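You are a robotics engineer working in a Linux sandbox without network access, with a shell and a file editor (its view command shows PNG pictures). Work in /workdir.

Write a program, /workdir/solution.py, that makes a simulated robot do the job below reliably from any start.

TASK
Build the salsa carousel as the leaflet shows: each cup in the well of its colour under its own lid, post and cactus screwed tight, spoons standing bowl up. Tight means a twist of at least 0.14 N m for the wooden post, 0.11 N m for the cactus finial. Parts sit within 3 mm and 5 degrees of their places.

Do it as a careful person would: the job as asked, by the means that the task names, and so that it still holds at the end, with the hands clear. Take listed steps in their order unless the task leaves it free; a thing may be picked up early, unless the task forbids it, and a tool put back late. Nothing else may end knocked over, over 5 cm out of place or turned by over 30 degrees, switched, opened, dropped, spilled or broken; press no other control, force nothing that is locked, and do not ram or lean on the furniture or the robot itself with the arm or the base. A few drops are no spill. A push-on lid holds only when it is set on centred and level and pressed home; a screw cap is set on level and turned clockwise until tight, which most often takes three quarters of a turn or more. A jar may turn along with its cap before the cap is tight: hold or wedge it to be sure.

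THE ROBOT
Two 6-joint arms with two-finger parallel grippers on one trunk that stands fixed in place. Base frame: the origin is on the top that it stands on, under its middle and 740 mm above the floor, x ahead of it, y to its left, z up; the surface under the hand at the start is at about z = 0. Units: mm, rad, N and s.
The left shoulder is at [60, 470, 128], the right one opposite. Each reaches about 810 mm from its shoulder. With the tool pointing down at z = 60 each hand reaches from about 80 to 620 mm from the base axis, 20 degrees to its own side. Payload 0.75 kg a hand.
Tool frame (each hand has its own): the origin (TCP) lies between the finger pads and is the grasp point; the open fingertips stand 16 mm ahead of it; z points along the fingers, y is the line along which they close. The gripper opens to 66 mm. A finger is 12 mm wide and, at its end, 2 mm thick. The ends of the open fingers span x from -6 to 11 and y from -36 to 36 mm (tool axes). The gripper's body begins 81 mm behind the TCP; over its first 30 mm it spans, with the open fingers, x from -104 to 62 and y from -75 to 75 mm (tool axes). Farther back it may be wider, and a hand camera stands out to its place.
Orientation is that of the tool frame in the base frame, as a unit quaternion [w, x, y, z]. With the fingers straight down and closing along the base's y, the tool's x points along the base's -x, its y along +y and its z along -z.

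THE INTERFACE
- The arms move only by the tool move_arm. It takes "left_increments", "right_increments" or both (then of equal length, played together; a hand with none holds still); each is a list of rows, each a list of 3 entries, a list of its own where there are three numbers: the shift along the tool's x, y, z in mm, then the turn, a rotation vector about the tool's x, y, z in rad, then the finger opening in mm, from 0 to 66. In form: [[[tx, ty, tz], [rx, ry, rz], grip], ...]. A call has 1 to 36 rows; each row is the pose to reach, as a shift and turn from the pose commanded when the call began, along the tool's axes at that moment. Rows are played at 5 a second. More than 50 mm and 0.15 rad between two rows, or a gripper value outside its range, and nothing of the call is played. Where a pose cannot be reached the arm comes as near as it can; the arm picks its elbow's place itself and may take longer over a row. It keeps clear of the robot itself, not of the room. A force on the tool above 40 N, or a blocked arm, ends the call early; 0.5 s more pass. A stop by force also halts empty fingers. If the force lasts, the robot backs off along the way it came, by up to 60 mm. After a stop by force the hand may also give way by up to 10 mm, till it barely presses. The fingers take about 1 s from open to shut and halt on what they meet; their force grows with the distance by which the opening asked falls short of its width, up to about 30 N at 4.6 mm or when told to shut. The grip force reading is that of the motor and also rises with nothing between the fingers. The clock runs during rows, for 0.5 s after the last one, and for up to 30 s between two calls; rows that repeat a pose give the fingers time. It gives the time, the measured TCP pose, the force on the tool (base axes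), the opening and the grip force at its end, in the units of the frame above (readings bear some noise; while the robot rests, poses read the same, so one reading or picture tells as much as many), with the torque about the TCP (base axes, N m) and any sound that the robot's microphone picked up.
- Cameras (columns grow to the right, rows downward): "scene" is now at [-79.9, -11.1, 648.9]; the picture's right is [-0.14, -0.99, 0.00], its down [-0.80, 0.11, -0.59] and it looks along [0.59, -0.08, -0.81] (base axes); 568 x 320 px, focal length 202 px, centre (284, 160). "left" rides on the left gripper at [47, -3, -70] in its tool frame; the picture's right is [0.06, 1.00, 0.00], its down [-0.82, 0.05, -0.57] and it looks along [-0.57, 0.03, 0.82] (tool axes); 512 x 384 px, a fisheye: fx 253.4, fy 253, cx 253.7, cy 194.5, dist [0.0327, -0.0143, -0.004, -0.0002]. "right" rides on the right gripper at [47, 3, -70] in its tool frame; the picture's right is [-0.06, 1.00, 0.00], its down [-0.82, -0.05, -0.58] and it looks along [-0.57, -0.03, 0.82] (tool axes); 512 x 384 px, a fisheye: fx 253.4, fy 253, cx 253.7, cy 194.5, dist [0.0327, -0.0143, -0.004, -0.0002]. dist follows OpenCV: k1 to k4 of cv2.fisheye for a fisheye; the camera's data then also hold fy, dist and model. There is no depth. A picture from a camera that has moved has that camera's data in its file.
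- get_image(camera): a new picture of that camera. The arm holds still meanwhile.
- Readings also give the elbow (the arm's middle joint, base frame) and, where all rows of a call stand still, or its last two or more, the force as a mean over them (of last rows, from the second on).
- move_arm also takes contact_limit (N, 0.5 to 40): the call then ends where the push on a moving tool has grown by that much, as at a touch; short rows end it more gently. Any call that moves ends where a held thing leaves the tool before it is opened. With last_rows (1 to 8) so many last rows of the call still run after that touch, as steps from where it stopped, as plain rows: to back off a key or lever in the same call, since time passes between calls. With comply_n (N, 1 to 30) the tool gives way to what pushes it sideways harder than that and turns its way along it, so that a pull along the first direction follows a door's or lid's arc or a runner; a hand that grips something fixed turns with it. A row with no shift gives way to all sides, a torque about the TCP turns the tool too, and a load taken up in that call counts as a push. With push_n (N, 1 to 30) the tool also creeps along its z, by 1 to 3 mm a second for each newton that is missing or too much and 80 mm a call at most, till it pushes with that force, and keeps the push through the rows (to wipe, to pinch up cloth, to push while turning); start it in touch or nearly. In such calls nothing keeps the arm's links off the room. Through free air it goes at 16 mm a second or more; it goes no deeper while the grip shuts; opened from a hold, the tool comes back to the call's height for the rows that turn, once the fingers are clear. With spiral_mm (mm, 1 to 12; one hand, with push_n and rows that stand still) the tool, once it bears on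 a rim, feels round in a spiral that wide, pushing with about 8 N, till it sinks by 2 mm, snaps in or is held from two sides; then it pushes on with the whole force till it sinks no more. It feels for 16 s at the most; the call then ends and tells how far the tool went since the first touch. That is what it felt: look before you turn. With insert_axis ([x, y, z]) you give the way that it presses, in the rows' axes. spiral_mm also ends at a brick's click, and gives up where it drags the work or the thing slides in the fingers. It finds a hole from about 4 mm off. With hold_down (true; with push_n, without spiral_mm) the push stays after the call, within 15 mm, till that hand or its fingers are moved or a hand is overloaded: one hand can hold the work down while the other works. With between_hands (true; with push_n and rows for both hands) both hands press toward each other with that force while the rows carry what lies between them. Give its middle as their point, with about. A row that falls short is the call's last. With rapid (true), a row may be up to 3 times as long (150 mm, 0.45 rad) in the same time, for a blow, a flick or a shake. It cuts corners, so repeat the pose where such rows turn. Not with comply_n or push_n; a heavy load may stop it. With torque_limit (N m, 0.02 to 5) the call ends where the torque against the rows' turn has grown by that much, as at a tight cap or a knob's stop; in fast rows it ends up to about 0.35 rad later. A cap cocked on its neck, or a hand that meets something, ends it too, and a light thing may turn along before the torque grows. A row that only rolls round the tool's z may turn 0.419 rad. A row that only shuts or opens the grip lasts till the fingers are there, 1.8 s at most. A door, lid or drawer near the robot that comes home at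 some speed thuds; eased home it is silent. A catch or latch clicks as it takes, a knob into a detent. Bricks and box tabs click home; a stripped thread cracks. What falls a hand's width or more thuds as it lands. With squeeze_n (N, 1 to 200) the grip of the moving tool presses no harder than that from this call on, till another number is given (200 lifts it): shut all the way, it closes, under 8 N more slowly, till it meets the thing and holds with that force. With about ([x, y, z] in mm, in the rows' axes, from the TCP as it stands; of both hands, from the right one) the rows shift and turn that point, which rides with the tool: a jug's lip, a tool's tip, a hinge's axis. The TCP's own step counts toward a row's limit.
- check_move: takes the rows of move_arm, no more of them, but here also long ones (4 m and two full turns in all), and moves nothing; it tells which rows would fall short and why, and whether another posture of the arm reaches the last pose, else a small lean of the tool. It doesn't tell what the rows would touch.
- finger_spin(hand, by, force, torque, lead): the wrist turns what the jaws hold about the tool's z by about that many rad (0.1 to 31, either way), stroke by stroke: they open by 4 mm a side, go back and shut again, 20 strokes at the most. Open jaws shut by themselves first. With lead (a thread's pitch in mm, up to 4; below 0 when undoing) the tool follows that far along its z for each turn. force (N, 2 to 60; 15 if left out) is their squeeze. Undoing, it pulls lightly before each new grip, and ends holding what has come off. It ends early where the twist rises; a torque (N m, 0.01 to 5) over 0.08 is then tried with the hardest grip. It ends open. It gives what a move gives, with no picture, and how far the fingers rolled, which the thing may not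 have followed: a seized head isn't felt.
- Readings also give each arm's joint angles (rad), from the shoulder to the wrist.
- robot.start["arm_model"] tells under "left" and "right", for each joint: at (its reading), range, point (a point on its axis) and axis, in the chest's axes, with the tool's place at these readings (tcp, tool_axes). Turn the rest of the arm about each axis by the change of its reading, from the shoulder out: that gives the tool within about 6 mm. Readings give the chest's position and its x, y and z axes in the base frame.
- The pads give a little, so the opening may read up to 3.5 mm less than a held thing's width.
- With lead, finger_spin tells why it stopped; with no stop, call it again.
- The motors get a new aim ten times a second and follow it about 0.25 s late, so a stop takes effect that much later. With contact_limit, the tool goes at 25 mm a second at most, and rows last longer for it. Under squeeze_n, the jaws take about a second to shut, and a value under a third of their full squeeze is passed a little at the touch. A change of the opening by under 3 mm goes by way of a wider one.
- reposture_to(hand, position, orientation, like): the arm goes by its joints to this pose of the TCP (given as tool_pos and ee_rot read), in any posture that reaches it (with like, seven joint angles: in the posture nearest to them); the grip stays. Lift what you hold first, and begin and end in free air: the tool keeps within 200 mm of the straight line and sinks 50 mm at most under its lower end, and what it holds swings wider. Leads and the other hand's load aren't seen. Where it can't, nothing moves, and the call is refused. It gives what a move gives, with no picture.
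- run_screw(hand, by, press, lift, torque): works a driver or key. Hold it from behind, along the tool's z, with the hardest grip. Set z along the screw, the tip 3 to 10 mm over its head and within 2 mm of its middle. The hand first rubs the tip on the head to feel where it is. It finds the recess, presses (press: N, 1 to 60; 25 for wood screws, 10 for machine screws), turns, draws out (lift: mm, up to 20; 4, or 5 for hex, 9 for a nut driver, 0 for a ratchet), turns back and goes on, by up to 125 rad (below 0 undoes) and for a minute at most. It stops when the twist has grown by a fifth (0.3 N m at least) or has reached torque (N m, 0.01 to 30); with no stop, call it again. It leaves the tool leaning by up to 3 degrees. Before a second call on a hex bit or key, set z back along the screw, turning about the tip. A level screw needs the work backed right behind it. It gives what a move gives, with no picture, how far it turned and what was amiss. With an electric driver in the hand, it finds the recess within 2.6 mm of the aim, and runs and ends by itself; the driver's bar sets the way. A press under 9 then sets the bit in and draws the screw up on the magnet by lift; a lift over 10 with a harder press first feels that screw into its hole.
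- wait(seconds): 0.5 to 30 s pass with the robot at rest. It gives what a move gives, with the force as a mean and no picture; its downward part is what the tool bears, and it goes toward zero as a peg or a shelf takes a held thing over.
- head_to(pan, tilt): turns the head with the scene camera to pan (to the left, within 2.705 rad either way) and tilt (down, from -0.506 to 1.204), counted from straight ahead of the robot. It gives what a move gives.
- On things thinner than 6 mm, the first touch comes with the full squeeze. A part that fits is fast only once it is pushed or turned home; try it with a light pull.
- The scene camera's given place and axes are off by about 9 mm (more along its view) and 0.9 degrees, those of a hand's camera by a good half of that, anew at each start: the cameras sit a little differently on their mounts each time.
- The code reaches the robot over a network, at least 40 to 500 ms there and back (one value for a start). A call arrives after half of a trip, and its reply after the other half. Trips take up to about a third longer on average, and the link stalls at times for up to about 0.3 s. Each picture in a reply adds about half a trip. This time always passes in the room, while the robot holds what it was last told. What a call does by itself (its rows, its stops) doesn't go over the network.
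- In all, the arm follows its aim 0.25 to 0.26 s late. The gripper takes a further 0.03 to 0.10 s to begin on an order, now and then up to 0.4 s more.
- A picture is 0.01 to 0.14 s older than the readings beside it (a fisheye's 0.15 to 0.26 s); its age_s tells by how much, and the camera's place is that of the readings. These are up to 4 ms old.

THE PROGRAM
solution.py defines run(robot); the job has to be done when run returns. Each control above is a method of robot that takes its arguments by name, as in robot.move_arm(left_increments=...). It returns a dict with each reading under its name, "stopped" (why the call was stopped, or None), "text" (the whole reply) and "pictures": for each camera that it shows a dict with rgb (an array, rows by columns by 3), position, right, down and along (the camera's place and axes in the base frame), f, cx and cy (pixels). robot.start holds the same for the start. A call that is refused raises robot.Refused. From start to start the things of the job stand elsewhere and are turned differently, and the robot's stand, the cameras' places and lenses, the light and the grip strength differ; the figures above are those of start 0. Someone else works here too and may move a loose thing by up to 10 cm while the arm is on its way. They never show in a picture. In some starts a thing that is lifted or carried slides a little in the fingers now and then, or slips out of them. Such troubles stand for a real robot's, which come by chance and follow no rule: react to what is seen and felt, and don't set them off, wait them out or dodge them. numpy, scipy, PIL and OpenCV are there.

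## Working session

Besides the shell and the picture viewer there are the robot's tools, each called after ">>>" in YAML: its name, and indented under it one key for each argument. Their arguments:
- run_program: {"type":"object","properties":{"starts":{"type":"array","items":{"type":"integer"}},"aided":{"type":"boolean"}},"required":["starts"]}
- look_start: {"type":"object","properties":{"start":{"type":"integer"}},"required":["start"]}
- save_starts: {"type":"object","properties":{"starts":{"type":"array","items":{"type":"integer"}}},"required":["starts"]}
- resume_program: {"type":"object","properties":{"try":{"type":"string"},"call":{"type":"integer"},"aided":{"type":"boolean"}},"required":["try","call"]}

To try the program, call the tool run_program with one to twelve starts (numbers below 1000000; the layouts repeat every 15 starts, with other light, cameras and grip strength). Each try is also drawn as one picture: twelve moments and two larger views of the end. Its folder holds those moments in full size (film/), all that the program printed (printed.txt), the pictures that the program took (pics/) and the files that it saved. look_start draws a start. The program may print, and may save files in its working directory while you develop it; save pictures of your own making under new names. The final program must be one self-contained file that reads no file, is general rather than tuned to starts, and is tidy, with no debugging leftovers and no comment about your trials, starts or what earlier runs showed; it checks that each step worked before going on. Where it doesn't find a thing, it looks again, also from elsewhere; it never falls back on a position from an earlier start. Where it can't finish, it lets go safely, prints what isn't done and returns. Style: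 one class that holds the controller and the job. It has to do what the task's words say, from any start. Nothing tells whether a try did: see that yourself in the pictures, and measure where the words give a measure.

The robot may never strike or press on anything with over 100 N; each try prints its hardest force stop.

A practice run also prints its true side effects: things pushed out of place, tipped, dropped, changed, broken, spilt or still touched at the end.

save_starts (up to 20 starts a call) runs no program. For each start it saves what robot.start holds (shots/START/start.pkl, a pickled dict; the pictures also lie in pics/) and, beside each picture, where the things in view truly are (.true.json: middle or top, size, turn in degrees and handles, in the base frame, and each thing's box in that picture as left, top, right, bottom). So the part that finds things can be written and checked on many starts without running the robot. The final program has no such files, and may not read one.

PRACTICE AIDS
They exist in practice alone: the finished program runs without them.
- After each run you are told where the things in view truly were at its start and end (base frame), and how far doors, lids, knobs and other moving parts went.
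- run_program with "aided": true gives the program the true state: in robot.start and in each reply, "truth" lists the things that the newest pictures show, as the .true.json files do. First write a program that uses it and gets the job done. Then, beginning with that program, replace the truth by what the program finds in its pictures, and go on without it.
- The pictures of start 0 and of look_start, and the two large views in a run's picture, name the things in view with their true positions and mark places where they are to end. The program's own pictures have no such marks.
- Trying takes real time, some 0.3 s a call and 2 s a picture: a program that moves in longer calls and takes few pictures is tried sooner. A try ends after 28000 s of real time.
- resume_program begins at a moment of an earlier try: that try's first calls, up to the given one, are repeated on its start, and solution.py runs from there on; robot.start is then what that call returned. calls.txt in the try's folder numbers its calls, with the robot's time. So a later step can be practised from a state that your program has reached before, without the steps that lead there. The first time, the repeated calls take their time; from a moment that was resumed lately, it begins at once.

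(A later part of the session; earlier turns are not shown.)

```bash
cd /workdir/dev; wc -l p*.py; ls; ls ../runs | tail -20
```

```text
    85 p0_geom.py
   108 p1_shapes.py
   324 p2_vision.py
   171 p3_kin.py
    95 p4_parts.py
   306 p5_est.py
   193 p6_move.py
   570 p7_job.py
  1852 total
bak
base0.py
bench.py
bsum.py
build.py
calib.py
det1.py
devwrap.py
dv.py
e2.py
e3.py
e4.py
ed.py
eng.py
fing.py
fing2.py
fing3.py
fit2.py
fit3.py
fit4.py
fit_tt.py
geo.py
kin.py
layouts.pkl
layouts_old.pkl
lib.py
mk_layouts.py
mock.py
mock2.py
models0.py
mot.py
mot2.py
old
old_p3_kin.py
ovs.py
p0_geom.py
p1_shapes.py
p2_vision.py
p3_kin.py
p4_parts.py
p5_est.py
p6_move.py
p7_job.py
s1.py
s2.py
s3.py
shape.py
sheet.py
t_cactus.py
t_cups.py
t_fing.py
t_fr.py
t_fr2.py
t_one.py
t_play.py
t_replay.py
t_search.py
t_survey.py
t_tau.py
undist.py
007_start21
007_start22
007_start23
007_start24
007_start25
007_start26
007_start27
007_start28
008_start1
009_start1
010_start1
010_start17
010_start19
010_start20
011_start19
012_start19
013_start0
013_start13
013_start4
013_start5
```

```bash
cd /workdir/dev; cat p4_parts.py
```

```text
# ---------------------------------------------------------------------------------------------
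# The things on the table, and how they are held. Angles here are in degrees.

ROUND = range(0, 360, 15)
TILTS = (0, 12, -12, 24, -24, 36, -36, 48, -48, 60, -60, 75, -75, 90, -90)
ALL_TILTS = range(-180, 180, 12)
FROM_BEHIND = ((0, 0, -60), (0, 0, -24))
ON_TABLE = np.array([1, 1, 0, 0, 0, 0.0])
HEAD_ANGLES = [(0, 1.0), (0.6, 1.0), (-0.6, 1.0), (0, 0.8), (0, 1.2)]
TRAVEL_ROOM = 24.0
SCREW_REACH = 525.0  # How far from its shoulder an upright hand can still turn the cactus.
WRIST_FRICTION = 0.06  # At most this much of the twist that is read, in N m, is not on the thread.
STAGES = ("ring", "turntable", "collar", "cup", "lid", "post", "cactus", "spoon")


def grip(height, width, tilts, azimuths=ROUND, way=FROM_BEHIND, pad=PAD, axis=np.eye(4), opening=None):
    """A family of grasps with the pads at this height on an axis. The way in is given in the tool's axes."""
    return SimpleNamespace(centre=axis @ pose(height * UP), width=width, tilts=tilts, azimuths=azimuths, way=way,
                           pad=np.array(pad), opening=opening or min(width + 20, MAX_OPENING))


def screw_grips(height, width):
    """Upright grasps, entered from the side, in which the wrist's roll alone turns the thing."""
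    return [grip(height, width, (0,), ROUND, ((50 * side, 0, -20), (22 * side, 0, -10)), (0, 0, PAD[2]), opening=62)
            for side in (1, -1)]


def grasp_pose(family, azimuth, tilt):
    return family.centre @ pose(rotation=spin(azimuth)[:3, :3] @ turn([0, -np.radians(tilt), 0]) @ DOWN) @ pose(-family.pad)


def spin(degrees, centre=(0, 0, 0)):
    """A turn about an upright axis."""
    return pose(centre, turn_z(np.radians(degrees))) @ pose(-np.array(centre))


def approach(tool, way, lift=0.0):
    """A tool pose, the poses by which the fingers come and go, and the pose that much higher."""
    return [tool, *[tool @ pose(step) for step in way], *([pose(lift * UP) @ tool] if lift else [])]


CRANK_GRIPS = [grip(17, 21, TILTS[:11], (60, 75, 90, 105, 120, 240, 255, 270, 285, 300), axis=socket, opening=34)
               for socket in SOCKETS]
DRAG_GRIPS = [grip(32, 12, TILTS[:7], way=((0, 0, -80), (0, 0, -45)))]


def describe(name, body, colour, yaws=(0,), pitches=(), grips=(), host=None, seats=(), entry=0.0, spins=ROUND,
             leans=(0,), righting_grips=(), twist=0.0, screw_grips=(), other_looks=()):
    """Yaws: upright turns that look different. Pitches: ways to lie. Seats: its places on its host, which it
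    enters from that far above, turned by any of the spins. Leans: how it may be let go on the table, best first.
    Twist: what makes it tight, in N m."""
    return dict(locals())


def inventory():
    """The things in the order in which they are looked for."""
    half_turn = range(0, 180, 15)
    yield describe("turntable", turntable_body(), "wood", ROUND, (), [grip(21, 36, TILTS[:5])], "foot", [pose(22 * UP)], 55)
    yield describe("foot", FOOT, "iron")
    yield describe("rack", RACK, "pine", half_turn)
    yield describe("peg block", PEG_BLOCK, "pine", half_turn)
    yield describe("leaflet", leaflet_body(), "print", range(-20, 21, 5))
    for colour, well in zip(WELL_COLOURS, WELLS):
        yield describe(f"{colour} lid", lid_body(colour), colour, (0,), (139,), [grip(20, 14, TILTS)], f"{colour} cup",
                       [pose(40 * UP)], 5, leans=(0, 30, 55), righting_grips=[grip(6, 55.4, ALL_TILTS)])
        yield describe(f"{colour} cup", cup_body(colour), colour, (0,), (90, 180), [grip(35, 55.4, TILTS)], "turntable",
                       [pose(well)], 5, leans=(0, 15, 90), righting_grips=[grip(32, 55.4, ALL_TILTS)])
    yield describe("cactus", cactus_body(), "green", half_turn, (90,),
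                   [grip(42, 15.8, TILTS, (0, 180)), grip(42, 48, TILTS, (90, 270))], "post", [pose(74.5 * UP)], 9,
                   leans=(0, 90), twist=0.11, screw_grips=screw_grips(18, 15.8))
    yield describe("post", POST, "wood", (0,), (90,), [grip(58, 23, TILTS[:7]), *[grip(z, 23, TILTS[7:]) for z in (50, 34)]],
                   "foot", [pose(65 * UP)], 12, leans=(0, 90), twist=0.14, screw_grips=screw_grips(36, 23))
    for name, looks, colour, width, height in (("ring", [RING], "white", 54, 14), ("collar", COLLARS, "brass", 28, 56)):
        yield describe(name, looks[0], colour, (0,), (), [grip(4.7, width, TILTS[:1]), grip(6.5, width, TILTS[1:9])],
                       "foot", [pose(height * UP)], 77 - height, other_looks=looks[1:])
    for ordinal in ("first", "second", "third", "fourth"):
        yield describe(f"{ordinal} spoon", SPOON, "teal", half_turn[::3], (90,), [grip(52, 10.8, TILTS[5:])],
                       "turntable", SOCKETS, 24, (0, 180), leans=(90,))


def grounded(body, rotation):
    """The pose in which a body, turned like this, touches the table with its middle over the origin."""
    return pose(-np.r_[rotation[:2] @ body.middle, (body.points @ rotation[2]).min()], rotation)


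def stances(thing, fallen):
    """Poses in which a thing can rest on the table."""
    angles = [(yaw, 0) for yaw in thing.marker.yaws]
    angles += [(yaw, pitch) for pitch in thing.pitches * fallen for yaw in (ROUND if pitch < 180 else [0])]
    return [grounded(thing.body, turn_z(np.radians(yaw)) @ turn([np.radians(pitch), 0, 0])) for yaw, pitch in angles]


def lean_of(matrix):
    return np.degrees(np.arccos(np.clip(matrix[2, 2], -1, 1)))
```

```bash
cd /workdir/dev; cat p0_geom.py p1_shapes.py
```

```text
"""Builds the salsa carousel with two arms, guided by the head and hand cameras."""
from copy import copy
from itertools import combinations, islice, product, takewhile
from types import SimpleNamespace

import cv2
import numpy as np
from scipy.linalg import block_diag
from scipy.spatial.transform import Rotation

# ---------------------------------------------------------------------------------------------
# Poses: 4 x 4 matrices in mm. A twist is (shift, rotation vector) about a given point.

UP = np.array([0.0, 0.0, 1.0])


def pose(position=(0, 0, 0), rotation=None):
    matrix = np.eye(4)
    matrix[:3, 3] = position
    if rotation is not None:
        matrix[:3, :3] = rotation
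    return matrix


def turn(vector):
    return cv2.Rodrigues(np.asarray(vector, float).reshape(3, 1))[0]


def turn_vector(rotation):
    return Rotation.from_matrix(rotation).as_rotvec()


def turn_z(angle):
    return turn([0, 0, angle])


def rotation_of(columns):
    u, _, vt = np.linalg.svd(np.asarray(columns, float))
    return u @ vt


def inverse(matrix):
    return pose(-matrix[:3, :3].T @ matrix[:3, 3], matrix[:3, :3].T)


def apply(matrix, points):
    return np.asarray(points, float) @ matrix[:3, :3].T + matrix[:3, 3]


def twisted(matrix, twist, about=None):
    about = matrix[:3, 3] if about is None else about
    rotation = turn(twist[3:])
    return pose(about + rotation @ (matrix[:3, 3] - about) + twist[:3], rotation @ matrix[:3, :3])


def twist_between(start, end):
    return np.r_[end[:3, 3] - start[:3, 3], turn_vector(end[:3, :3] @ start[:3, :3].T)]


def unit(vector):
    vector = np.asarray(vector, float)
    return vector / (np.linalg.norm(vector, axis=-1, keepdims=True) + 1e-12)


def align(source, target):
    """The smallest rotation that takes one direction to another."""
    axis = np.cross(source, target)
    return turn(unit(axis) * np.arctan2(np.linalg.norm(axis), np.dot(source, target)))


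def wrap(angle, period=2 * np.pi):
    return (angle + period / 2) % period - period / 2


def heading(vector):
    return np.arctan2(vector[1], vector[0])


def level(angle):
    return np.array([np.cos(angle), np.sin(angle), 0.0])


def skew(v):
    return np.array([[0, -v[2], v[1]], [v[2], 0, -v[0]], [-v[1], v[0], 0.0]])


# ---------------------------------------------------------------------------------------------
# Shapes of the parts, made of turned pieces and slabs. They serve both vision and planning.

COLOURS = dict(
    table=(170, 170, 170), red=(180, 80, 72), yellow=(215, 170, 70), green=(80, 132, 88), blue=(72, 100, 152),
    wood=(155, 105, 73), pine=(195, 158, 112), hole=(45, 28, 15), brass=(215, 175, 70), bronze=(115, 72, 20),
    white=(242, 238, 232), shade=(80, 72, 62), iron=(68, 66, 64), steel=(170, 170, 172), cream=(170, 163, 145),
    glaze=(128, 118, 102), teal=(55, 150, 140), paper=(215, 212, 200), print=(110, 75, 45), ivory=(222, 215, 194),
    olive=(72, 60, 20), mixed=(150, 145, 130))
MATERIAL = {name: number for number, name in enumerate(COLOURS)}
WELL_COLOURS = ("yellow", "blue", "green", "red")
WELLS = [67.3 * level(np.pi / 4 + k * np.pi / 2) + 10 * UP for k in range(4)]
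SOCKETS = [pose(86.3 * level(k * np.pi / 2) + 10 * UP, turn_z((k + 1) * np.pi / 2)) for k in range(4)]
RACK_HOLES = [pose((x, 0, 8)) for x in (-75, -25, 25, 75)]
SIDEWAYS = turn([0, np.pi / 2, 0])


def lathe(profile, position=(0, 0, 0), rotation=None):
    """A turned piece. Each entry is (radius, height), with the material where a new one begins."""
    outline = np.array([entry[:2] for entry in profile], float)
    names = []
    for entry in profile[:-1]:
        names.append(entry[2] if len(entry) > 2 else names[-1])
    radius, middle = outline[:, 0].max(), (outline[:, 1].min() + outline[:, 1].max()) / 2
    return SimpleNamespace(
        outline=outline - [0, middle], material=np.array([MATERIAL[name] for name in names]),
        pose=pose(position, rotation) @ pose(middle * UP), half=np.array([radius, radius, np.ptp(outline[:, 1]) / 2]))


def rod(radius, low, high, material, position=(0, 0, 0), rotation=None):
    return lathe([(0, low, material), (radius, low), (radius, high), (0, high)], position, rotation)


def slab(size, material, position, rotation=None):
    return SimpleNamespace(outline=None, material=MATERIAL[material], pose=pose(position, rotation),
                           half=np.array(size) / 2)


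def rim_points(piece):
    """Points round the two ends and the waist of a piece."""
    if piece.outline is None:
        return apply(piece.pose, np.array(list(product((-1, 1), repeat=3))) * piece.half)
    count = int(np.clip(piece.half[0] / 2, 8, 48))
    circle = np.array([level(angle) for angle in np.arange(count) * 2 * np.pi / count])
    heights = np.linspace(-1, 1, 2 + int(piece.half[2] / 8))
    return apply(piece.pose, np.vstack([(circle + height * UP) * piece.half for height in heights]))


def make_body(*pieces):
    points = np.vstack([rim_points(piece) for piece in pieces])
    middle = (points.min(0) + points.max(0)) / 2
    return SimpleNamespace(pieces=pieces, points=points, middle=middle,
                           bound=np.linalg.norm(points - middle, axis=1).max() + 1)


def turntable_body():
    wells = [lathe([(28, 0, colour), (28, 4.4), (23.7, 4.4), (23.25, 0)], place)
             for colour, place in zip(WELL_COLOURS, WELLS)]
    sockets = [lathe([(10.5, 0, "bronze"), (10.5, 23.4, "brass"), (7.5, 23.4), (5.9, 21.5, "hole"), (5.9, 0)],
                     place[:3, 3]) for place in SOCKETS]
    return make_body(lathe([(6.4, 0, "wood"), (105, 0), (105, 10), (18, 10)]),
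                     lathe([(18, 10, "wood"), (18, 34), (6.4, 34, "hole"), (6.4, 10), (6.4, 0)]), *wells, *sockets)


def cup_body(colour):
    return make_body(lathe([(0, 0, colour), (21.7, 0), (21.7, 5), (26, 12), (27.7, 21, "mixed"), (27.7, 28, "cream"),
                            (27.7, 37.2, colour), (28.2, 44), (26.2, 46), (24, 44.8, "glaze"), (23, 25),
                            (18.55, 2.6, "shade"), (0, 2.6)]))


def lid_body(colour):
    return make_body(lathe([(0, 0, "ivory"), (21, 0), (22.8, 6, colour), (27.8, 6), (27.8, 8.3), (7, 13)]),
                     lathe([(7, 13, colour), (7, 26.5), (5.5, 28), (0, 28)]))


def cactus_body():
    def stem(radius, low, high, x):
        return lathe([(0, low, "green"), (radius, low), (radius, high - 3), (radius - 0.9, high - 0.9),
                      (radius - 3, high), (0, high)], (x, 0, 0))

    bends = [rod(5, -1.5, 8.6, "green", (14 * side, 0, 30), turn([0, side * np.pi / 4, 0])) for side in (-1, 1)]
    return make_body(lathe([(3, 6, "hole"), (3, 0, "brass"), (11, 0, "bronze"), (11, 11, "brass"), (7.9, 11)]),
                     stem(7.9, 11, 62, 0), stem(5, 33.5, 53, -19), stem(5, 33.5, 53, 19), *bends,
                     rod(5, -15.5, 15.5, "green", (0, 0, 30), SIDEWAYS))


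def leaflet_body():
    lean = turn([0, 0.5, 0])
    pictures = [(150, 215, 33, "iron"), (50, 208, 33, "shade"), (-50, 223, 34, "print"), (-150, 212, 34, "mixed"),
                (150, 128, 30, "mixed"), (50, 128, 30, "mixed"), (-55, 125, 27, "mixed"), (-150, 122, 24, "mixed"),
                (150, 36, 24, "mixed"), (22, 42, 35, "print"), (-126, 45, 34, "print")]
    return make_body(slab((8, 420, 310), "paper", lean @ [4, 0, 155], lean),
                     *[rod(radius, -0.5, 0, colour, lean @ [0, y, z], lean @ SIDEWAYS)
                       for y, z, radius, colour in pictures])


FOOT = make_body(lathe([(0, 0, "iron"), (70, 0), (70, 7), (30, 14), (6, 14)]),
                 lathe([(6, 14, "steel"), (6, 64), (4, 65), (4, 76), (3, 77), (0, 77)]))
RING = make_body(lathe([(6.4, 0, "white"), (27, 0, "glaze"), (27, 8, "white"), (6.4, 8, "shade"), (6.4, 0)]))
COLLARS = [make_body(lathe([(6.4, 0, face), (14, 0, "bronze"), (14, 8, face), (6.4, 8, "hole"), (6.4, 0)]))
           for face in ("brass", "olive")]  # The polished face is dark where it mirrors the hand.
POST = make_body(lathe([(4, 8, "hole"), (4, 0, "brass"), (11.5, 0, "bronze"), (11.5, 12, "wood"), (11.5, 74.5),
                        (2.9, 74.5)]), lathe([(2.9, 74.5, "steel"), (2.9, 83), (0, 83)]))
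SPOON = make_body(lathe([(0, 0, "teal"), (4, 0), (5.4, 2), (5.4, 66), (4, 70), (2, 70)]), rod(2, 70, 84, "mixed"),
                  *[rod(11.5, -4, 4, "mixed", (0, 0, z), turn([-np.pi / 2, 0, 0])) for z in (95, 105)])
RACK = make_body(slab((200, 56, 30), "pine", (0, 0, 15)))
PEG_BLOCK = make_body(slab((140, 56, 15), "pine", (0, 0, 7.5)), *[rod(3, 15, 27, "pine", (x, 0, 0)) for x in (-36, 36)])
```

```bash
cd /workdir/dev; cat p2_vision.py
```

```text
# ---------------------------------------------------------------------------------------------
# Vision. Things are found by matching drawn templates, and measured by fitting their edges.
# A scene is a list of (body, pose).

OPPONENT = np.array([[0.25, 0.25, 0.25], [0.71, -0.71, 0], [0.41, 0.41, -0.82]], np.float32)
RGB = np.array(list(COLOURS.values()), np.float32)
TABLE_LOW, TABLE_HIGH = np.array([-40, -620]), np.array([660, 650])


def tint(rgb):
    """Log brightness and two hues that hardly change with the light."""
    total = rgb.sum(-1, keepdims=True) + 40
    return np.concatenate([0.2 * np.log(total), rgb @ OPPONENT[1:].T * 2 / total], -1).astype(np.float32)


TINTS = tint(RGB) - tint(RGB[0])


def make_view(picture):
    rgb = np.asarray(picture["rgb"]).astype(np.float32)
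    axes = rotation_of(np.stack([picture["right"], picture["down"], picture["along"]], 1))
    dist = picture["dist"] if picture.get("model") == "fisheye" else None
    unlit = cv2.morphologyEx((cv2.blur(rgb, (5, 5)).max(2) < 9).astype(np.uint8), cv2.MORPH_OPEN, np.ones((9, 9)))
    return SimpleNamespace(
        pose=pose(picture["position"], axes), rgb=rgb, dist=dist, blind=cv2.dilate(unlit, np.ones((11, 11))) > 0,
        focal=np.array([picture["f"], picture.get("fy", picture["f"])]), centre=np.array([picture["cx"], picture["cy"]]))


def fisheye_stretch(dist, angle):
    square = angle * angle
    return 1 + square * (dist[0] + square * (dist[1] + square * (dist[2] + square * dist[3])))


def project(view, points):
    local = (points - view.pose[:3, 3]) @ view.pose[:3, :3]
    if view.dist is None:
        return view.centre + view.focal * local[..., :2] / np.maximum(local[..., 2:], 1e-3)
    radius = np.hypot(local[..., :1], local[..., 1:2]) + 1e-9
    angle = np.minimum(np.arctan2(radius, local[..., 2:]), 1.6)
    return view.centre + view.focal * local[..., :2] / radius * angle * fisheye_stretch(view.dist, angle)


def rays(view, pixels):
    plane = (np.asarray(pixels, float) - view.centre) / view.focal
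    radius = np.hypot(plane[..., :1], plane[..., 1:]) + 1e-12
    angle = np.arctan(radius) if view.dist is None else np.minimum(radius, 1.6)
    for _ in range(0 if view.dist is None else 3):
        angle = np.minimum(radius / fisheye_stretch(view.dist, angle), 1.6)
    return np.concatenate([plane * np.sin(angle) / radius, np.cos(angle)], -1) @ view.pose[:3, :3].T


def at_height(view, pixels, height):
    direction, eye = rays(view, pixels), view.pose[:3, 3]
    return eye + direction * (height - eye[2]) / np.minimum(direction[..., 2:], -1e-3)


def on_table(points):
    return ((points[..., :2] > TABLE_LOW) & (points[..., :2] < TABLE_HIGH)).all(-1)


def pixel_grid(left, top, columns, rows, step):
    return np.stack(np.meshgrid(left + step * np.arange(columns), top + step * np.arange(rows)), -1)


def visible(view, pixels):
    rows, columns = view.blind.shape
    x, y = pixels[..., 0], pixels[..., 1]
    blind = view.blind[np.clip(y, 0, rows - 1).astype(int), np.clip(x, 0, columns - 1).astype(int)]
    return (x > 2) & (x < columns - 3) & (y > 2) & (y < rows - 3) & ~blind


def blind_out(view, points, margin, spared=0):
    """Leaves the hull of these points out of every measurement, but for the spared pixels."""
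    ahead = points[(points - view.pose[:3, 3]) @ view.pose[:3, 2] > 5]
    if len(ahead) > 2:
        mask = np.zeros(view.blind.shape, np.uint8)
        hull = cv2.convexHull(np.clip(project(view, ahead), -3000, 3000).round().astype(np.int32))
        view.blind = view.blind | (cv2.dilate(cv2.fillConvexPoly(mask, hull, 1), np.ones((2 * margin + 1,) * 2)) > spared)


def develop(view):
    """Evens out the light and the colour cast, taking the bare table as grey."""
    small, (rows, columns) = view.rgb[2::4, 2::4], view.blind.shape
    places, hue = at_height(view, pixel_grid(2, 2, small.shape[1], small.shape[0], 4), 0), tint(small)
    bare = on_table(places) & ~view.blind[2::4, 2::4] & (np.hypot(hue[..., 1], hue[..., 2]) < 0.12)
    if bare.sum() < 100:
        bare = ~view.blind[2::4, 2::4]
    bare &= small.sum(2) > 0.55 * np.percentile(small.sum(2)[bare], 70)
    view.rgb = view.rgb * (RGB[0] / np.maximum(np.median(small[bare], 0), 20))
    view.image, hue = view.rgb @ OPPONENT.T, tint(view.rgb[2::4, 2::4])
    weight = (bare & (np.hypot(hue[..., 1], hue[..., 2]) < 0.05)).astype(np.float32)
    _, patches, details, _ = cv2.connectedComponentsWithStats(cv2.erode(weight, np.ones((2, 2))).astype(np.uint8))
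    wide = (patches > 0) & (details[patches, cv2.CC_STAT_AREA] > 60)
    view.table = cv2.convexHull(np.vstack([places[wide][:, :2], view.pose[:2, 3]]).astype(np.float32))
    ground = cv2.GaussianBlur((hue - tint(RGB[0])) * weight[..., None], (0, 0), 5)
    ground /= cv2.GaussianBlur(weight, (0, 0), 5)[..., None] + 0.02
    view.tint = (tint(view.rgb) - tint(RGB[0]) - cv2.resize(ground, (columns, rows))) * ~view.blind[..., None]
    smooth = cv2.GaussianBlur(view.image, (0, 0), 1.0)
    view.slope = np.stack(np.gradient(smooth, axis=(1, 0)), 2) * ~view.blind[..., None, None]


def off_table(view, point):
    """How far a point lies outside the table, as the picture shows it."""
    return max(-cv2.pointPolygonTest(view.table, (float(point[0]), float(point[1])), True), 0)


def hit_piece(piece, origin, directions):
    """Distance along each ray to the piece and the material there, in the piece's frame."""
    with np.errstate(all="ignore"):
        if piece.outline is None:
            planes = np.stack([(-piece.half - origin) / directions, (piece.half - origin) / directions])
            enter, leave = planes.min(0).max(1), planes.max(0).min(1)
            return np.where((enter < leave) & (enter > 0), enter, np.inf), np.full(len(enter), piece.material)
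        (r0, z0), (r1, z1), rise = piece.outline[:-1].T, piece.outline[1:].T, directions[:, 2:]
        slope = (r1 - r0) / np.where(z0 == z1, 1, z1 - z0)
        radius = r0 + slope * (origin[2] - z0)
        flat, across = (directions[:, :2] ** 2).sum(1)[:, None], (directions[:, :2] @ origin[:2])[:, None]
        a, b = flat - (slope * rise) ** 2, across - radius * slope * rise
        root = np.sqrt(b * b - a * (origin[:2] @ origin[:2] - radius ** 2))
        depth = np.full(a.shape, np.inf)
        for t in ((-b - root) / a, (-b + root) / a):
            height = origin[2] + t * rise
            depth = np.where((t > 0) & (t < depth) & ((height - z0) * (height - z1) <= 0), t, depth)
        t = (z0 - origin[2]) / rise
        r = np.sqrt(origin[:2] @ origin[:2] + 2 * t * across + t * t * flat)
        depth = np.where(z0 == z1, np.where((t > 0) & ((r - r0) * (r - r1) <= 0), t, np.inf), depth)
    return depth.min(1), piece.material[depth.argmin(1)]


def cast(view, pixels, scene):
    """The material, the number of the body and its distance at each pixel."""
    eye, directions = view.pose[:3, 3], rays(view, pixels.reshape(-1, 2))
    depth = np.full(len(directions), np.inf)
    material, owner = np.zeros(len(depth), int), np.full(len(depth), -1)

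    def passing(chosen, centre, radius):
        offset = centre - eye
        return chosen[offset @ offset - (directions[chosen] @ offset) ** 2 < radius ** 2]

    for number, (body, where) in enumerate(scene):
        near = passing(np.arange(len(depth)), apply(where, body.middle), body.bound)
        for piece in body.pieces if len(near) else ():
            frame = where @ piece.pose
            hits = passing(near, frame[:3, 3], np.linalg.norm(piece.half))
            if len(hits):
                found, made_of = hit_piece(piece, (eye - frame[:3, 3]) @ frame[:3, :3], directions[hits] @ frame[:3, :3])
                closer = found < depth[hits]
                hits = hits[closer]
                depth[hits], material[hits], owner[hits] = found[closer], made_of[closer], number
    return [array.reshape(pixels.shape[:-1]) for array in (material, owner, depth)]


def line_points(start, end, step):
    count = int(np.clip(np.linalg.norm(end - start) / step + 0.7, 1, 60))
    return start + ((np.arange(count) + 0.5) / count)[:, None] * (end - start), np.tile(unit(end - start), (count, 1))


def piece_contour(piece, eye, step):
    """Runs of points, with their tangents, where a piece may show an edge."""
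    if piece.outline is None:
        corners = np.array(list(product((-1, 1), repeat=3)))
        return [line_points(a * piece.half, b * piece.half, step)
                for a, b in combinations(corners, 2) if (a != b).sum() == 1]
    runs = []
    for radius, height in piece.outline[piece.outline[:, 0] > 0]:
        angles = np.linspace(0, 2 * np.pi, int(np.clip(2 * np.pi * radius / step, 12, 160)), endpoint=False)
        outward = np.stack([np.cos(angles), np.sin(angles), 0 * angles], 1)
        runs.append((radius * outward + height * UP, outward[:, [1, 0, 2]] * [-1, 1, 0]))
    for (r0, z0), (r1, z1) in zip(piece.outline[:-1], piece.outline[1:]):
        cosine = (r0 + (r1 - r0) * (eye[2] - z0) / (z1 - z0)) / (np.hypot(*eye[:2]) + 1e-9) if z0 != z1 else 1
        for side in (-1, 1) if abs(cosine) < 1 else ():
            outward = level(heading(eye) + side * np.arccos(cosine))
            runs.append(line_points(r0 * outward + z0 * UP, r1 * outward + z1 * UP, step))
    return runs


def edge_normals(view, points, tangents):
    pixels = project(view, points)
    along = unit(project(view, points + 0.05 * tangents) - pixels)
    return pixels, along[:, ::-1] * [1, -1]


def body_edges(view, body, where, others):
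    """The edges that a body should show, each with the step in colour across it."""
    eye, points, tangents = view.pose[:3, 3], [], []
    step = min(np.linalg.norm(apply(where, body.middle) - eye) * 4 / view.focal[0], body.bound / 6)
    for piece in body.pieces:
        for run, along in piece_contour(piece, apply(inverse(where @ piece.pose), eye), step):
            points.append(apply(piece.pose, run))
            tangents.append(along @ piece.pose[:3, :3].T)
    points = np.vstack(points)
    pixels, normals = edge_normals(view, apply(where, points), np.vstack(tangents) @ where[:3, :3].T)
    seen = visible(view, pixels)
    points, pixels, normals = points[seen], pixels[seen], normals[seen]
    material, owner, depth = cast(view, np.stack([pixels - 0.15 * normals, pixels + 0.15 * normals]),
                                  [(body, where), *others])
    contrast = (RGB[material[1]] - RGB[material[0]]) @ OPPONENT.T
    distance = np.linalg.norm(apply(where, points) - eye, axis=1)
    real = ((np.linalg.norm(contrast, axis=1) > 18) & (material != MATERIAL["mixed"]).all(0)
            & (np.where(owner == 0, depth, np.inf).min(0) < np.inf) & (depth.min(0) > distance - 6))
    return SimpleNamespace(points=points[real], normals=normals[real], contrast=unit(contrast[real]))


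def edge_strength(slope, contrast):
    """How much of a slope is the expected one. A shadow may hide the step in brightness, but not that in hue."""
    hue = contrast[..., 1:]
    strengths = [np.maximum((seen * wanted).sum(-1), 0) ** 2 / (np.linalg.norm(seen, axis=-1) + 1e-6) for seen, wanted in (
        (slope, contrast), (slope[..., 1:], unit(hue) * (np.linalg.norm(hue, axis=-1, keepdims=True) > 0.5)))]
    return np.maximum(strengths[0], 1.1 * strengths[1])


def seek_edges(view, pixels, edges, reach):
    """How far along each normal the likeliest edge lies, and how strong it is."""
    pitch = 0.5 if reach < 5 else 1.0
    offsets = np.arange(-reach - 2 * pitch, reach + 2.01 * pitch, pitch)
    line = pixels[:, None] + offsets[None, :, None] * edges.normals[:, None]
    profile = 0
    for aside in (-1, 0, 1):
        where = (line + aside * (edges.normals[:, None, ::-1] * [-1, 1])).astype(np.float32)
        profile = profile + cv2.remap(view.image, where, None, cv2.INTER_CUBIC, borderMode=cv2.BORDER_REPLICATE) / 3
    slope = (profile[:, 2:] - profile[:, :-2]) / (2 * pitch)
    strength = edge_strength(slope, edges.contrast[:, None])
    before, at, after = strength[:, :-2], strength[:, 1:-1], strength[:, 2:]
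    score = at * ((at >= after) & (at > before) & visible(view, line[:, 2:-2])) * np.exp(-0.5 * (offsets[2:-2] / reach) ** 2)
    best = np.arange(len(pixels)), score.argmax(1)
    curve = np.minimum(before[best] - 2 * at[best] + after[best], -1e-6)
    return offsets[2:-2][best[1]] + 0.5 * pitch * np.clip((before[best] - after[best]) / curve, -1, 1), score[best]


def pixel_jacobian(view, points, about):
    """The pixels of some points, and how a twist about a point moves them."""
    pixels = project(view, points)
    shift = np.stack([project(view, points + 0.01 * axis) - pixels for axis in np.eye(3)], 2) * 100
    return pixels, np.concatenate([shift, np.cross((points - about)[:, None], shift)], 2)


def best_shift(view, pixels, edges, spread):
    """The shift in the picture, likely under this spread, at which the edges show best."""
    reach = int(min(3 * np.sqrt(spread.diagonal().max()), 44) / 2) + 1
    shifts = pixel_grid(-2 * reach, -2 * reach, 2 * reach + 1, 2 * reach + 1, 2).reshape(-1, 2)
    few = slice(None, None, len(pixels) // 90 + 1)
    spots = np.clip(pixels[few].round().astype(int) + shifts[:, None], 0, np.array(view.blind.shape[::-1]) - 1)
    slope = np.einsum("snac,na->snc", view.slope[spots[..., 1], spots[..., 0]], edges.normals[few].astype(np.float32))
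    match = edge_strength(slope, edges.contrast[few])
    match /= match + 5
    return shifts[np.argmax(match.mean(1) - 0.006 * (shifts @ np.linalg.inv(spread) * shifts).sum(1))]


def fit_pose(view, find_edges, where, spread, coarse=(7,)):
    """Fits a pose, known to within this covariance of its twist, to the edges in the picture.

    Gives the pose, the information that the picture holds on it, and the share of edges that showed.
    """
    first, edges, prior = where, find_edges(where), np.linalg.inv(spread)
    result = SimpleNamespace(pose=where, information=None, share=0.0)
    if len(edges.points) < 12:
        return result
    pixels, jacobian = pixel_jacobian(view, apply(where, edges.points), where[:3, 3])
    mean = jacobian.mean(0)
    blur, reaches = mean @ spread @ mean.T + 0.25 * np.eye(2), (4, 2.5, 2)
    if blur.diagonal().max() > 3:
        where = twisted(where, spread @ mean.T @ np.linalg.solve(blur, best_shift(view, pixels, edges, blur)))
        reaches = (*coarse, *reaches)
    for reach in reaches:
        if reach > 2 and where is not first:
            edges = find_edges(where)
        if len(edges.points) < 12:
            return result
        pixels = project(view, apply(where, edges.points))
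        offsets, strength = seek_edges(view, pixels, edges, reach)
        target, trust = pixels + offsets[:, None] * edges.normals, np.clip(strength / 3 - 1, 0, 1)
        for scale in (reach / 2, reach / 3, reach / 4):
            pixels, jacobian = pixel_jacobian(view, apply(where, edges.points), where[:3, 3])
            jacobian, miss = np.einsum("na,nak->nk", edges.normals, jacobian), ((target - pixels) * edges.normals).sum(1)
            weight = trust / (1 + (miss / scale) ** 2) / (2 * scale) ** 2
            information, pull = jacobian.T @ (jacobian * weight[:, None]), jacobian.T @ (weight * miss)
            step = np.linalg.solve(information + prior, pull - prior @ twist_between(first, where))
            where = twisted(where, step)
    return SimpleNamespace(pose=where, information=information, pull=pull - information @ step,
                           share=np.mean((trust > 0.5) & (abs(miss) < 1.2)))


def likeness(tints, colour):
    wanted = TINTS[MATERIAL[colour]]
    along = tints @ wanted / (wanted @ wanted)
    astray = np.linalg.norm(tints - along[..., None] * wanted, axis=-1) / np.linalg.norm(wanted)
    return np.clip(np.minimum(along, 1) - 1.5 * astray, 0, 1).astype(np.float32)


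def colour_spots(view, colour, size, height, count):
    """Places on the table, at this height, that show the most of a colour."""
    columns, rows = (TABLE_HIGH - TABLE_LOW) // 3
    grid = np.dstack([pixel_grid(*TABLE_LOW, columns, rows, 3), np.full((rows, columns), height)])
    plan = cv2.remap(likeness(view.tint, colour) * ~view.blind, project(view, grid).astype(np.float32), None,
                     cv2.INTER_LINEAR)
    plan = cv2.GaussianBlur(plan, (0, 0), size / 6)
    peaks = (plan == cv2.dilate(plan, np.ones((int(size / 3) * 2 + 1,) * 2))) & (plan > 0.02)
    return [spot for spot in grid[peaks][np.argsort(-plan[peaks])] if off_table(view, spot) < 20][:count]


def match_template(view, scene, reach):
    """Slides a drawing of the scene over the picture, up to reach mm. Gives the best score and shift."""
    body, where = scene[0]
    centre = apply(where, body.middle)
    corners = project(view, np.vstack([apply(place, shape.points) for shape, place in scene]))
    step = max(1, int(np.ptp(corners, axis=0).max() / 30))
    if step > 14:
        return 0.0, np.zeros(3)
    left, top = np.floor(corners.min(0)) - 5 * step
    columns, rows = (np.ptp(corners, axis=0) / step).astype(int) + 11
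    material, owner, _ = cast(view, pixel_grid(left - step / 4, top - step / 4, 2 * columns, 2 * rows, step / 2), scene)
    drawing = cv2.GaussianBlur(cv2.resize(TINTS[material], (columns, rows), interpolation=cv2.INTER_AREA), (0, 0), 0.6)
    support = sum(cv2.dilate((owner[::2, ::2] >= 0).astype(np.float32), np.ones((size, size))) for size in (5, 11)) / 2
    slack = int(np.clip(reach * view.focal[0] / np.linalg.norm(centre - view.pose[:3, 3]) / step, 2, 40))
    fine = pixel_grid(left - (slack + 0.25) * step, top - (slack + 0.25) * step,
                      2 * (columns + 2 * slack), 2 * (rows + 2 * slack), step / 2).astype(np.float32)
    patch, shown = (cv2.resize(layer, None, fx=0.5, fy=0.5, interpolation=cv2.INTER_AREA) for layer in (
        cv2.remap(view.tint, fine, None, cv2.INTER_LINEAR), visible(view, fine).astype(np.float32)))
    energy = (cv2.matchTemplate((patch ** 2).sum(2) * shown, support, cv2.TM_CCORR)
              + cv2.matchTemplate(0.4 + 0.6 * shown, (drawing ** 2).sum(2), cv2.TM_CCORR))
    score = 2 * cv2.matchTemplate(patch * shown[..., None], drawing, cv2.TM_CCORR) / (energy + 1e-6)
    _, best, _, spot = cv2.minMaxLoc(score)
    return best, at_height(view, project(view, centre) + (np.array(spot) - slack) * step, centre[2]) - centre
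```

```bash
cd /workdir/dev; cat p3_kin.py
```

```text
# ---------------------------------------------------------------------------------------------
# Arm kinematics. An error vector describes how the true arm differs from the one that is read.

JOINTS = [0, 1, 3, 4, 5, 6]
OFFSETS, SAG, BASE, LINKS, WRIST, DRIFT = (
    slice(0, 6), slice(6, 9), slice(9, 15), slice(15, 21), slice(21, 27), slice(27, 33))
DRIFT_SIGMA = np.r_[[0.4] * 3, [0.002] * 3]
ERROR_SIGMA = np.r_[0.015, 0.02, 0.02, 0.045, 0.045, 0.045, [0.008] * 3, 5, 5, 3, [0.008] * 3, [2.0] * 6,
                    1, 1, 2, [0.005] * 3, DRIFT_SIGMA]
NO_ERROR = np.zeros(len(ERROR_SIGMA))
STRIDE = np.repeat([36.0, 0.13], 3)  # The usual shift and turn of one row.
DOWN = np.diag([-1.0, 1.0, -1.0])


def make_chain(model, chest):
    """The arm with all its joints at zero, where it stands straight up."""
    chain = SimpleNamespace(
        points=np.array(model["point"], float)[JOINTS] + chest, axes=unit(np.array(model["axis"], float)[JOINTS]),
        tool=pose(np.array(model["tcp"]) + chest, rotation_of(np.array(model["tool_axes"]).T)),
        limits=np.array(model["range"])[JOINTS])
    chain.tool, chain.points, chain.axes = forward(chain, -np.array(model["at"])[JOINTS])
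    return chain


def forward(chain, joints, error=NO_ERROR):
    """Tool pose, joint points and joint axes at these joint angles."""
    angles, shoulder = joints + error[OFFSETS], chain.points[1]
    upper, fore = np.sin(joints[1]), np.sin(joints[1] + joints[2])
    angles[[1, 2, 4]] += error[SAG] * [upper + fore, fore, np.sin(joints[1] + joints[2] + joints[4])]
    rotation = turn(error[BASE][3:])
    shift = error[BASE][:3] + shoulder - rotation @ shoulder
    points, axes = np.empty((6, 3)), np.empty((6, 3))
    for j in range(6):
        if j in (2, 3):
            shift = shift + rotation @ error[LINKS][3 * j - 6:3 * j - 3]
        points[j], axes[j] = rotation @ chain.points[j] + shift, rotation @ chain.axes[j]
        rotation = rotation @ turn(chain.axes[j] * angles[j])
        shift = points[j] - rotation @ chain.points[j]
    tool = pose(shift, rotation) @ chain.tool @ pose(error[WRIST][:3], turn(error[WRIST][3:]))
    return twisted(tool, error[DRIFT]), points, axes


def ideal_joints(chain, target):
    """Joint angles of a flawless arm, elbow up and wrist bent down, or None out of reach."""
    shoulder, elbow, wrist = chain.points[[1, 2, 4]]
    upper, fore = np.linalg.norm(elbow - shoulder), np.linalg.norm(wrist - elbow)
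    reach = apply(target @ inverse(chain.tool), wrist) - shoulder
    bend = (reach @ reach - upper ** 2 - fore ** 2) / (2 * upper * fore)
    if abs(bend) >= 1:
        return None
    bend = np.arccos(bend)
    lean = np.arctan2(np.hypot(*reach[:2]), reach[2]) - np.arctan2(fore * np.sin(bend), upper + fore * np.cos(bend))
    hand = (turn_z(heading(reach)) @ turn([0, lean + bend, 0])).T @ target[:3, :3] @ chain.tool[:3, :3].T
    crook = np.arctan2(*(elbow - shoulder)[[0, 2]])
    sense = np.sign(chain.axes[:, 2])
    return np.array([sense[0] * heading(reach), lean - crook, bend + crook, sense[3] * heading(hand[:, 2]),
                     np.arccos(np.clip(hand[2, 2], -1, 1)), sense[5] * np.arctan2(hand[2, 1], -hand[2, 0])])


def solve_joints(chain, target, error, slack=2):
    """Joint readings at which the true tool is at the target, or None. Plans, with no slack, are rough and cautious."""
    aim, joints = target, ideal_joints(chain, target)
    for _ in range(1 + slack):
        if joints is None:
            return None
        aim = aim @ inverse(forward(chain, joints, error)[0]) @ target
        joints = ideal_joints(chain, aim)
    if joints is None or joints[2] < 0.37 - 0.05 * slack or joints[4] < 0.3 - 0.1 * slack:
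        return None
    return joints if (abs(joints - chain.limits.mean(1)) < np.ptp(chain.limits, axis=1) / 2 - 0.15 + 0.06 * slack).all() else None


def friction_lag(joints):
    """How far friction holds each joint behind its command. At the shoulder that grows with the reach."""
    reach = 305 * np.sin(joints[1] + 0.2) + 300 * np.sin(joints[1] + joints[2])
    return np.array([1.6, 2 + 0.023 * abs(reach), 7.3, 1.6, 2.5, 1.6]) / 1000


def refine_joints(chain, joints, tool, joint_sigma, turn_sigma):
    """Sharpens rounded joint readings by a reading of the tool's pose."""
    expected, points, axes = forward(chain, joints)
    jacobian = np.hstack([np.cross(axes, expected[:3, 3] - points), axes]).T
    noise = np.diag(np.repeat([0.1, turn_sigma], 3) ** 2) / joint_sigma ** 2
    return joints + jacobian.T @ np.linalg.solve(jacobian @ jacobian.T + noise, twist_between(expected, tool))


def error_jacobian(chain, joints, error):
    tool = forward(chain, joints, error)[0]
    return np.stack([twist_between(tool, forward(chain, joints, error + step)[0]) / step.max()
                     for step in np.diag(ERROR_SIGMA * 1e-3)], 1)


def strides(start, end, stride=STRIDE):
    return np.linalg.norm((twist_between(start, end) / stride).reshape(2, 3), axis=1).max()


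def eased(length):
    """Fractions of a way that is this many full steps long, starting and ending gently."""
    time = np.linspace(0, 1, int(np.ceil(1.25 * length + min(length, 1.0))) + 1)[1:]
    return np.where(time < 0.2, time ** 2 / 0.32, np.where(time > 0.8, 1 - (1 - time) ** 2 / 0.32, (time - 0.1) / 0.8))


# ---------------------------------------------------------------------------------------------
# The gripper's shape, and clearances.

PAD = np.array([3.7, 0.0, 13.0])  # Where a thing is held: the middle of the pads, just behind their tips.
MAX_OPENING = 66.0
FINGER_OUTLINE = [((8.7, 1.67, 16), (19.4, 25.4, -38), 22), ((-1.2, 0, 16), (-27, 7.1, -55), 26),
                  ((8.7, 0, 16), (-1.2, 0, 16), 8), ((2.3, 1.8, -2.2), (-16.2, 7, -54), 16),
                  ((2.3, 1.8, -2.2), (10.4, 5.9, -42.5), 10)]
FINGER_HULLS = [[(8.7, 0, 16), (-1.2, 0, 16), (8.7, 1.7, 16), (-30, 7.5, -63), (19.4, 25.4, -38), (19.4, 5, -38),
                 (15, 26, -63)],
                [(x, y, z) for x, z in ((20, -40), (28, -46), (31, -54), (28, -62), (22, -81), (-35, -81), (-30, -63))
                 for y in (6.5, 29)]]
FINGER = np.array([(x, y, 16 - back, 0.05 * back) for back in (0, 4, 8, 13, 19, 26, 34, 43, 54, 66, 80)
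                   for x in np.linspace(-1.2 - 0.36 * back, 8.7 + (0.2 if back < 55 else 0.3) * back, 3)
                   for y in (0.1 * back, min(1.7 + 0.44 * back, 29))])
PALM = np.array([(x, y, z, 16) for x in np.linspace(-94, 52, 8) for y in np.linspace(-65, 65, 7)
                 for z in (-91, -120, -150) if z == -91 or x in (-94, 52) or abs(y) == 65]
                + [(47, 0, -76, 18), (0, 0, -190, 50)])
MAST = make_body(rod(52, 0, 45, "iron"), rod(28, 0, 400, "iron", (5, 0, 30), turn([0, -0.36, 0])))
ARM_BASE = make_body(rod(108, 0, 20, "iron"), rod(72, 20, 90, "iron"), rod(55, 90, 170, "iron"),
                     slab((110, 110, 80), "iron", (-130, 0, 40)))
SHOULDER_ROOM = make_body(rod(75, 90, 230, "iron"))
HAND = make_body(slab((170, 150, 80), "iron", (-21, 0, -121)), slab((60, 120, 97), "iron", (0, 0, -32)),
                 rod(50, -240, -160, "iron"))
LINK = make_body(rod(42, -40, 345, "iron"))
TABLE = make_body(slab((2000, 2000, 20), "table", (0, 0, -10)))


def on_fingers(points, opening):
    """Points on one shut finger, repeated on both fingers at this opening."""
    points = np.array(points, float)
    points[:, 1] += opening / 2
    mirrored = points.copy()
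    mirrored[:, 1] *= -1
    return [points, mirrored]


def finger_edges(view, tool, opening):
    runs = [(start + np.linspace(0.05, 0.75, count)[:, None] * np.subtract(end, start), np.subtract(end, start))
            for start, end, count in FINGER_OUTLINE]
    points = np.vstack(on_fingers(np.vstack([run for run, _ in runs]), opening))
    tangents = np.vstack(on_fingers(np.vstack([np.tile(unit(along), (len(run), 1)) for run, along in runs]), 0))
    inside = np.repeat(np.vstack(on_fingers([(-1, 4.9, -33)], opening)), len(points) // 2, 0)
    pixels, normals = edge_normals(view, apply(tool, points), tangents @ tool[:3, :3].T)
    normals *= np.sign(((pixels - project(view, apply(tool, inside))) * normals).sum(1))[:, None]
    return SimpleNamespace(points=points, normals=normals, contrast=np.tile([1.0, 0, 0], (len(points), 1)))


def hand_balls(opening):
    """Balls (x, y, z, radius) that fill the gripper."""
    return np.vstack([*on_fingers(FINGER, min(opening, MAX_OPENING)), PALM])


def make_solids(scene):
    pieces = [(piece, where @ piece.pose) for body, where in scene for piece in body.pieces]
    return SimpleNamespace(frames=np.array([frame for _, frame in pieces]), half=np.array([p.half for p, _ in pieces]),
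                           turned=np.array([piece.outline is not None for piece, _ in pieces]))


def distances(solids, points):
    """The distance from each point to the nearest solid, where that is under 80 mm."""
    centres, reach = solids.frames[:, :3, 3], np.einsum("mij,mj->mi", abs(solids.frames[:, :3, :3]), solids.half) + 80
    near = ((centres + reach > points.min(0)) & (centres - reach < points.max(0))).all(1)
    local = abs((points - centres[near, None]) @ solids.frames[near, :3, :3])
    beyond, turned = local - solids.half[near, None], solids.turned[near]
    beyond[turned, :, 0] = np.hypot(local[turned, :, 0], local[turned, :, 1]) - solids.half[near][turned, :1]
    beyond[turned, :, 1] = -1e3
    return (np.linalg.norm(np.maximum(beyond, 0), axis=2) + np.minimum(beyond.max(2), 0)).min(0, initial=80)
```

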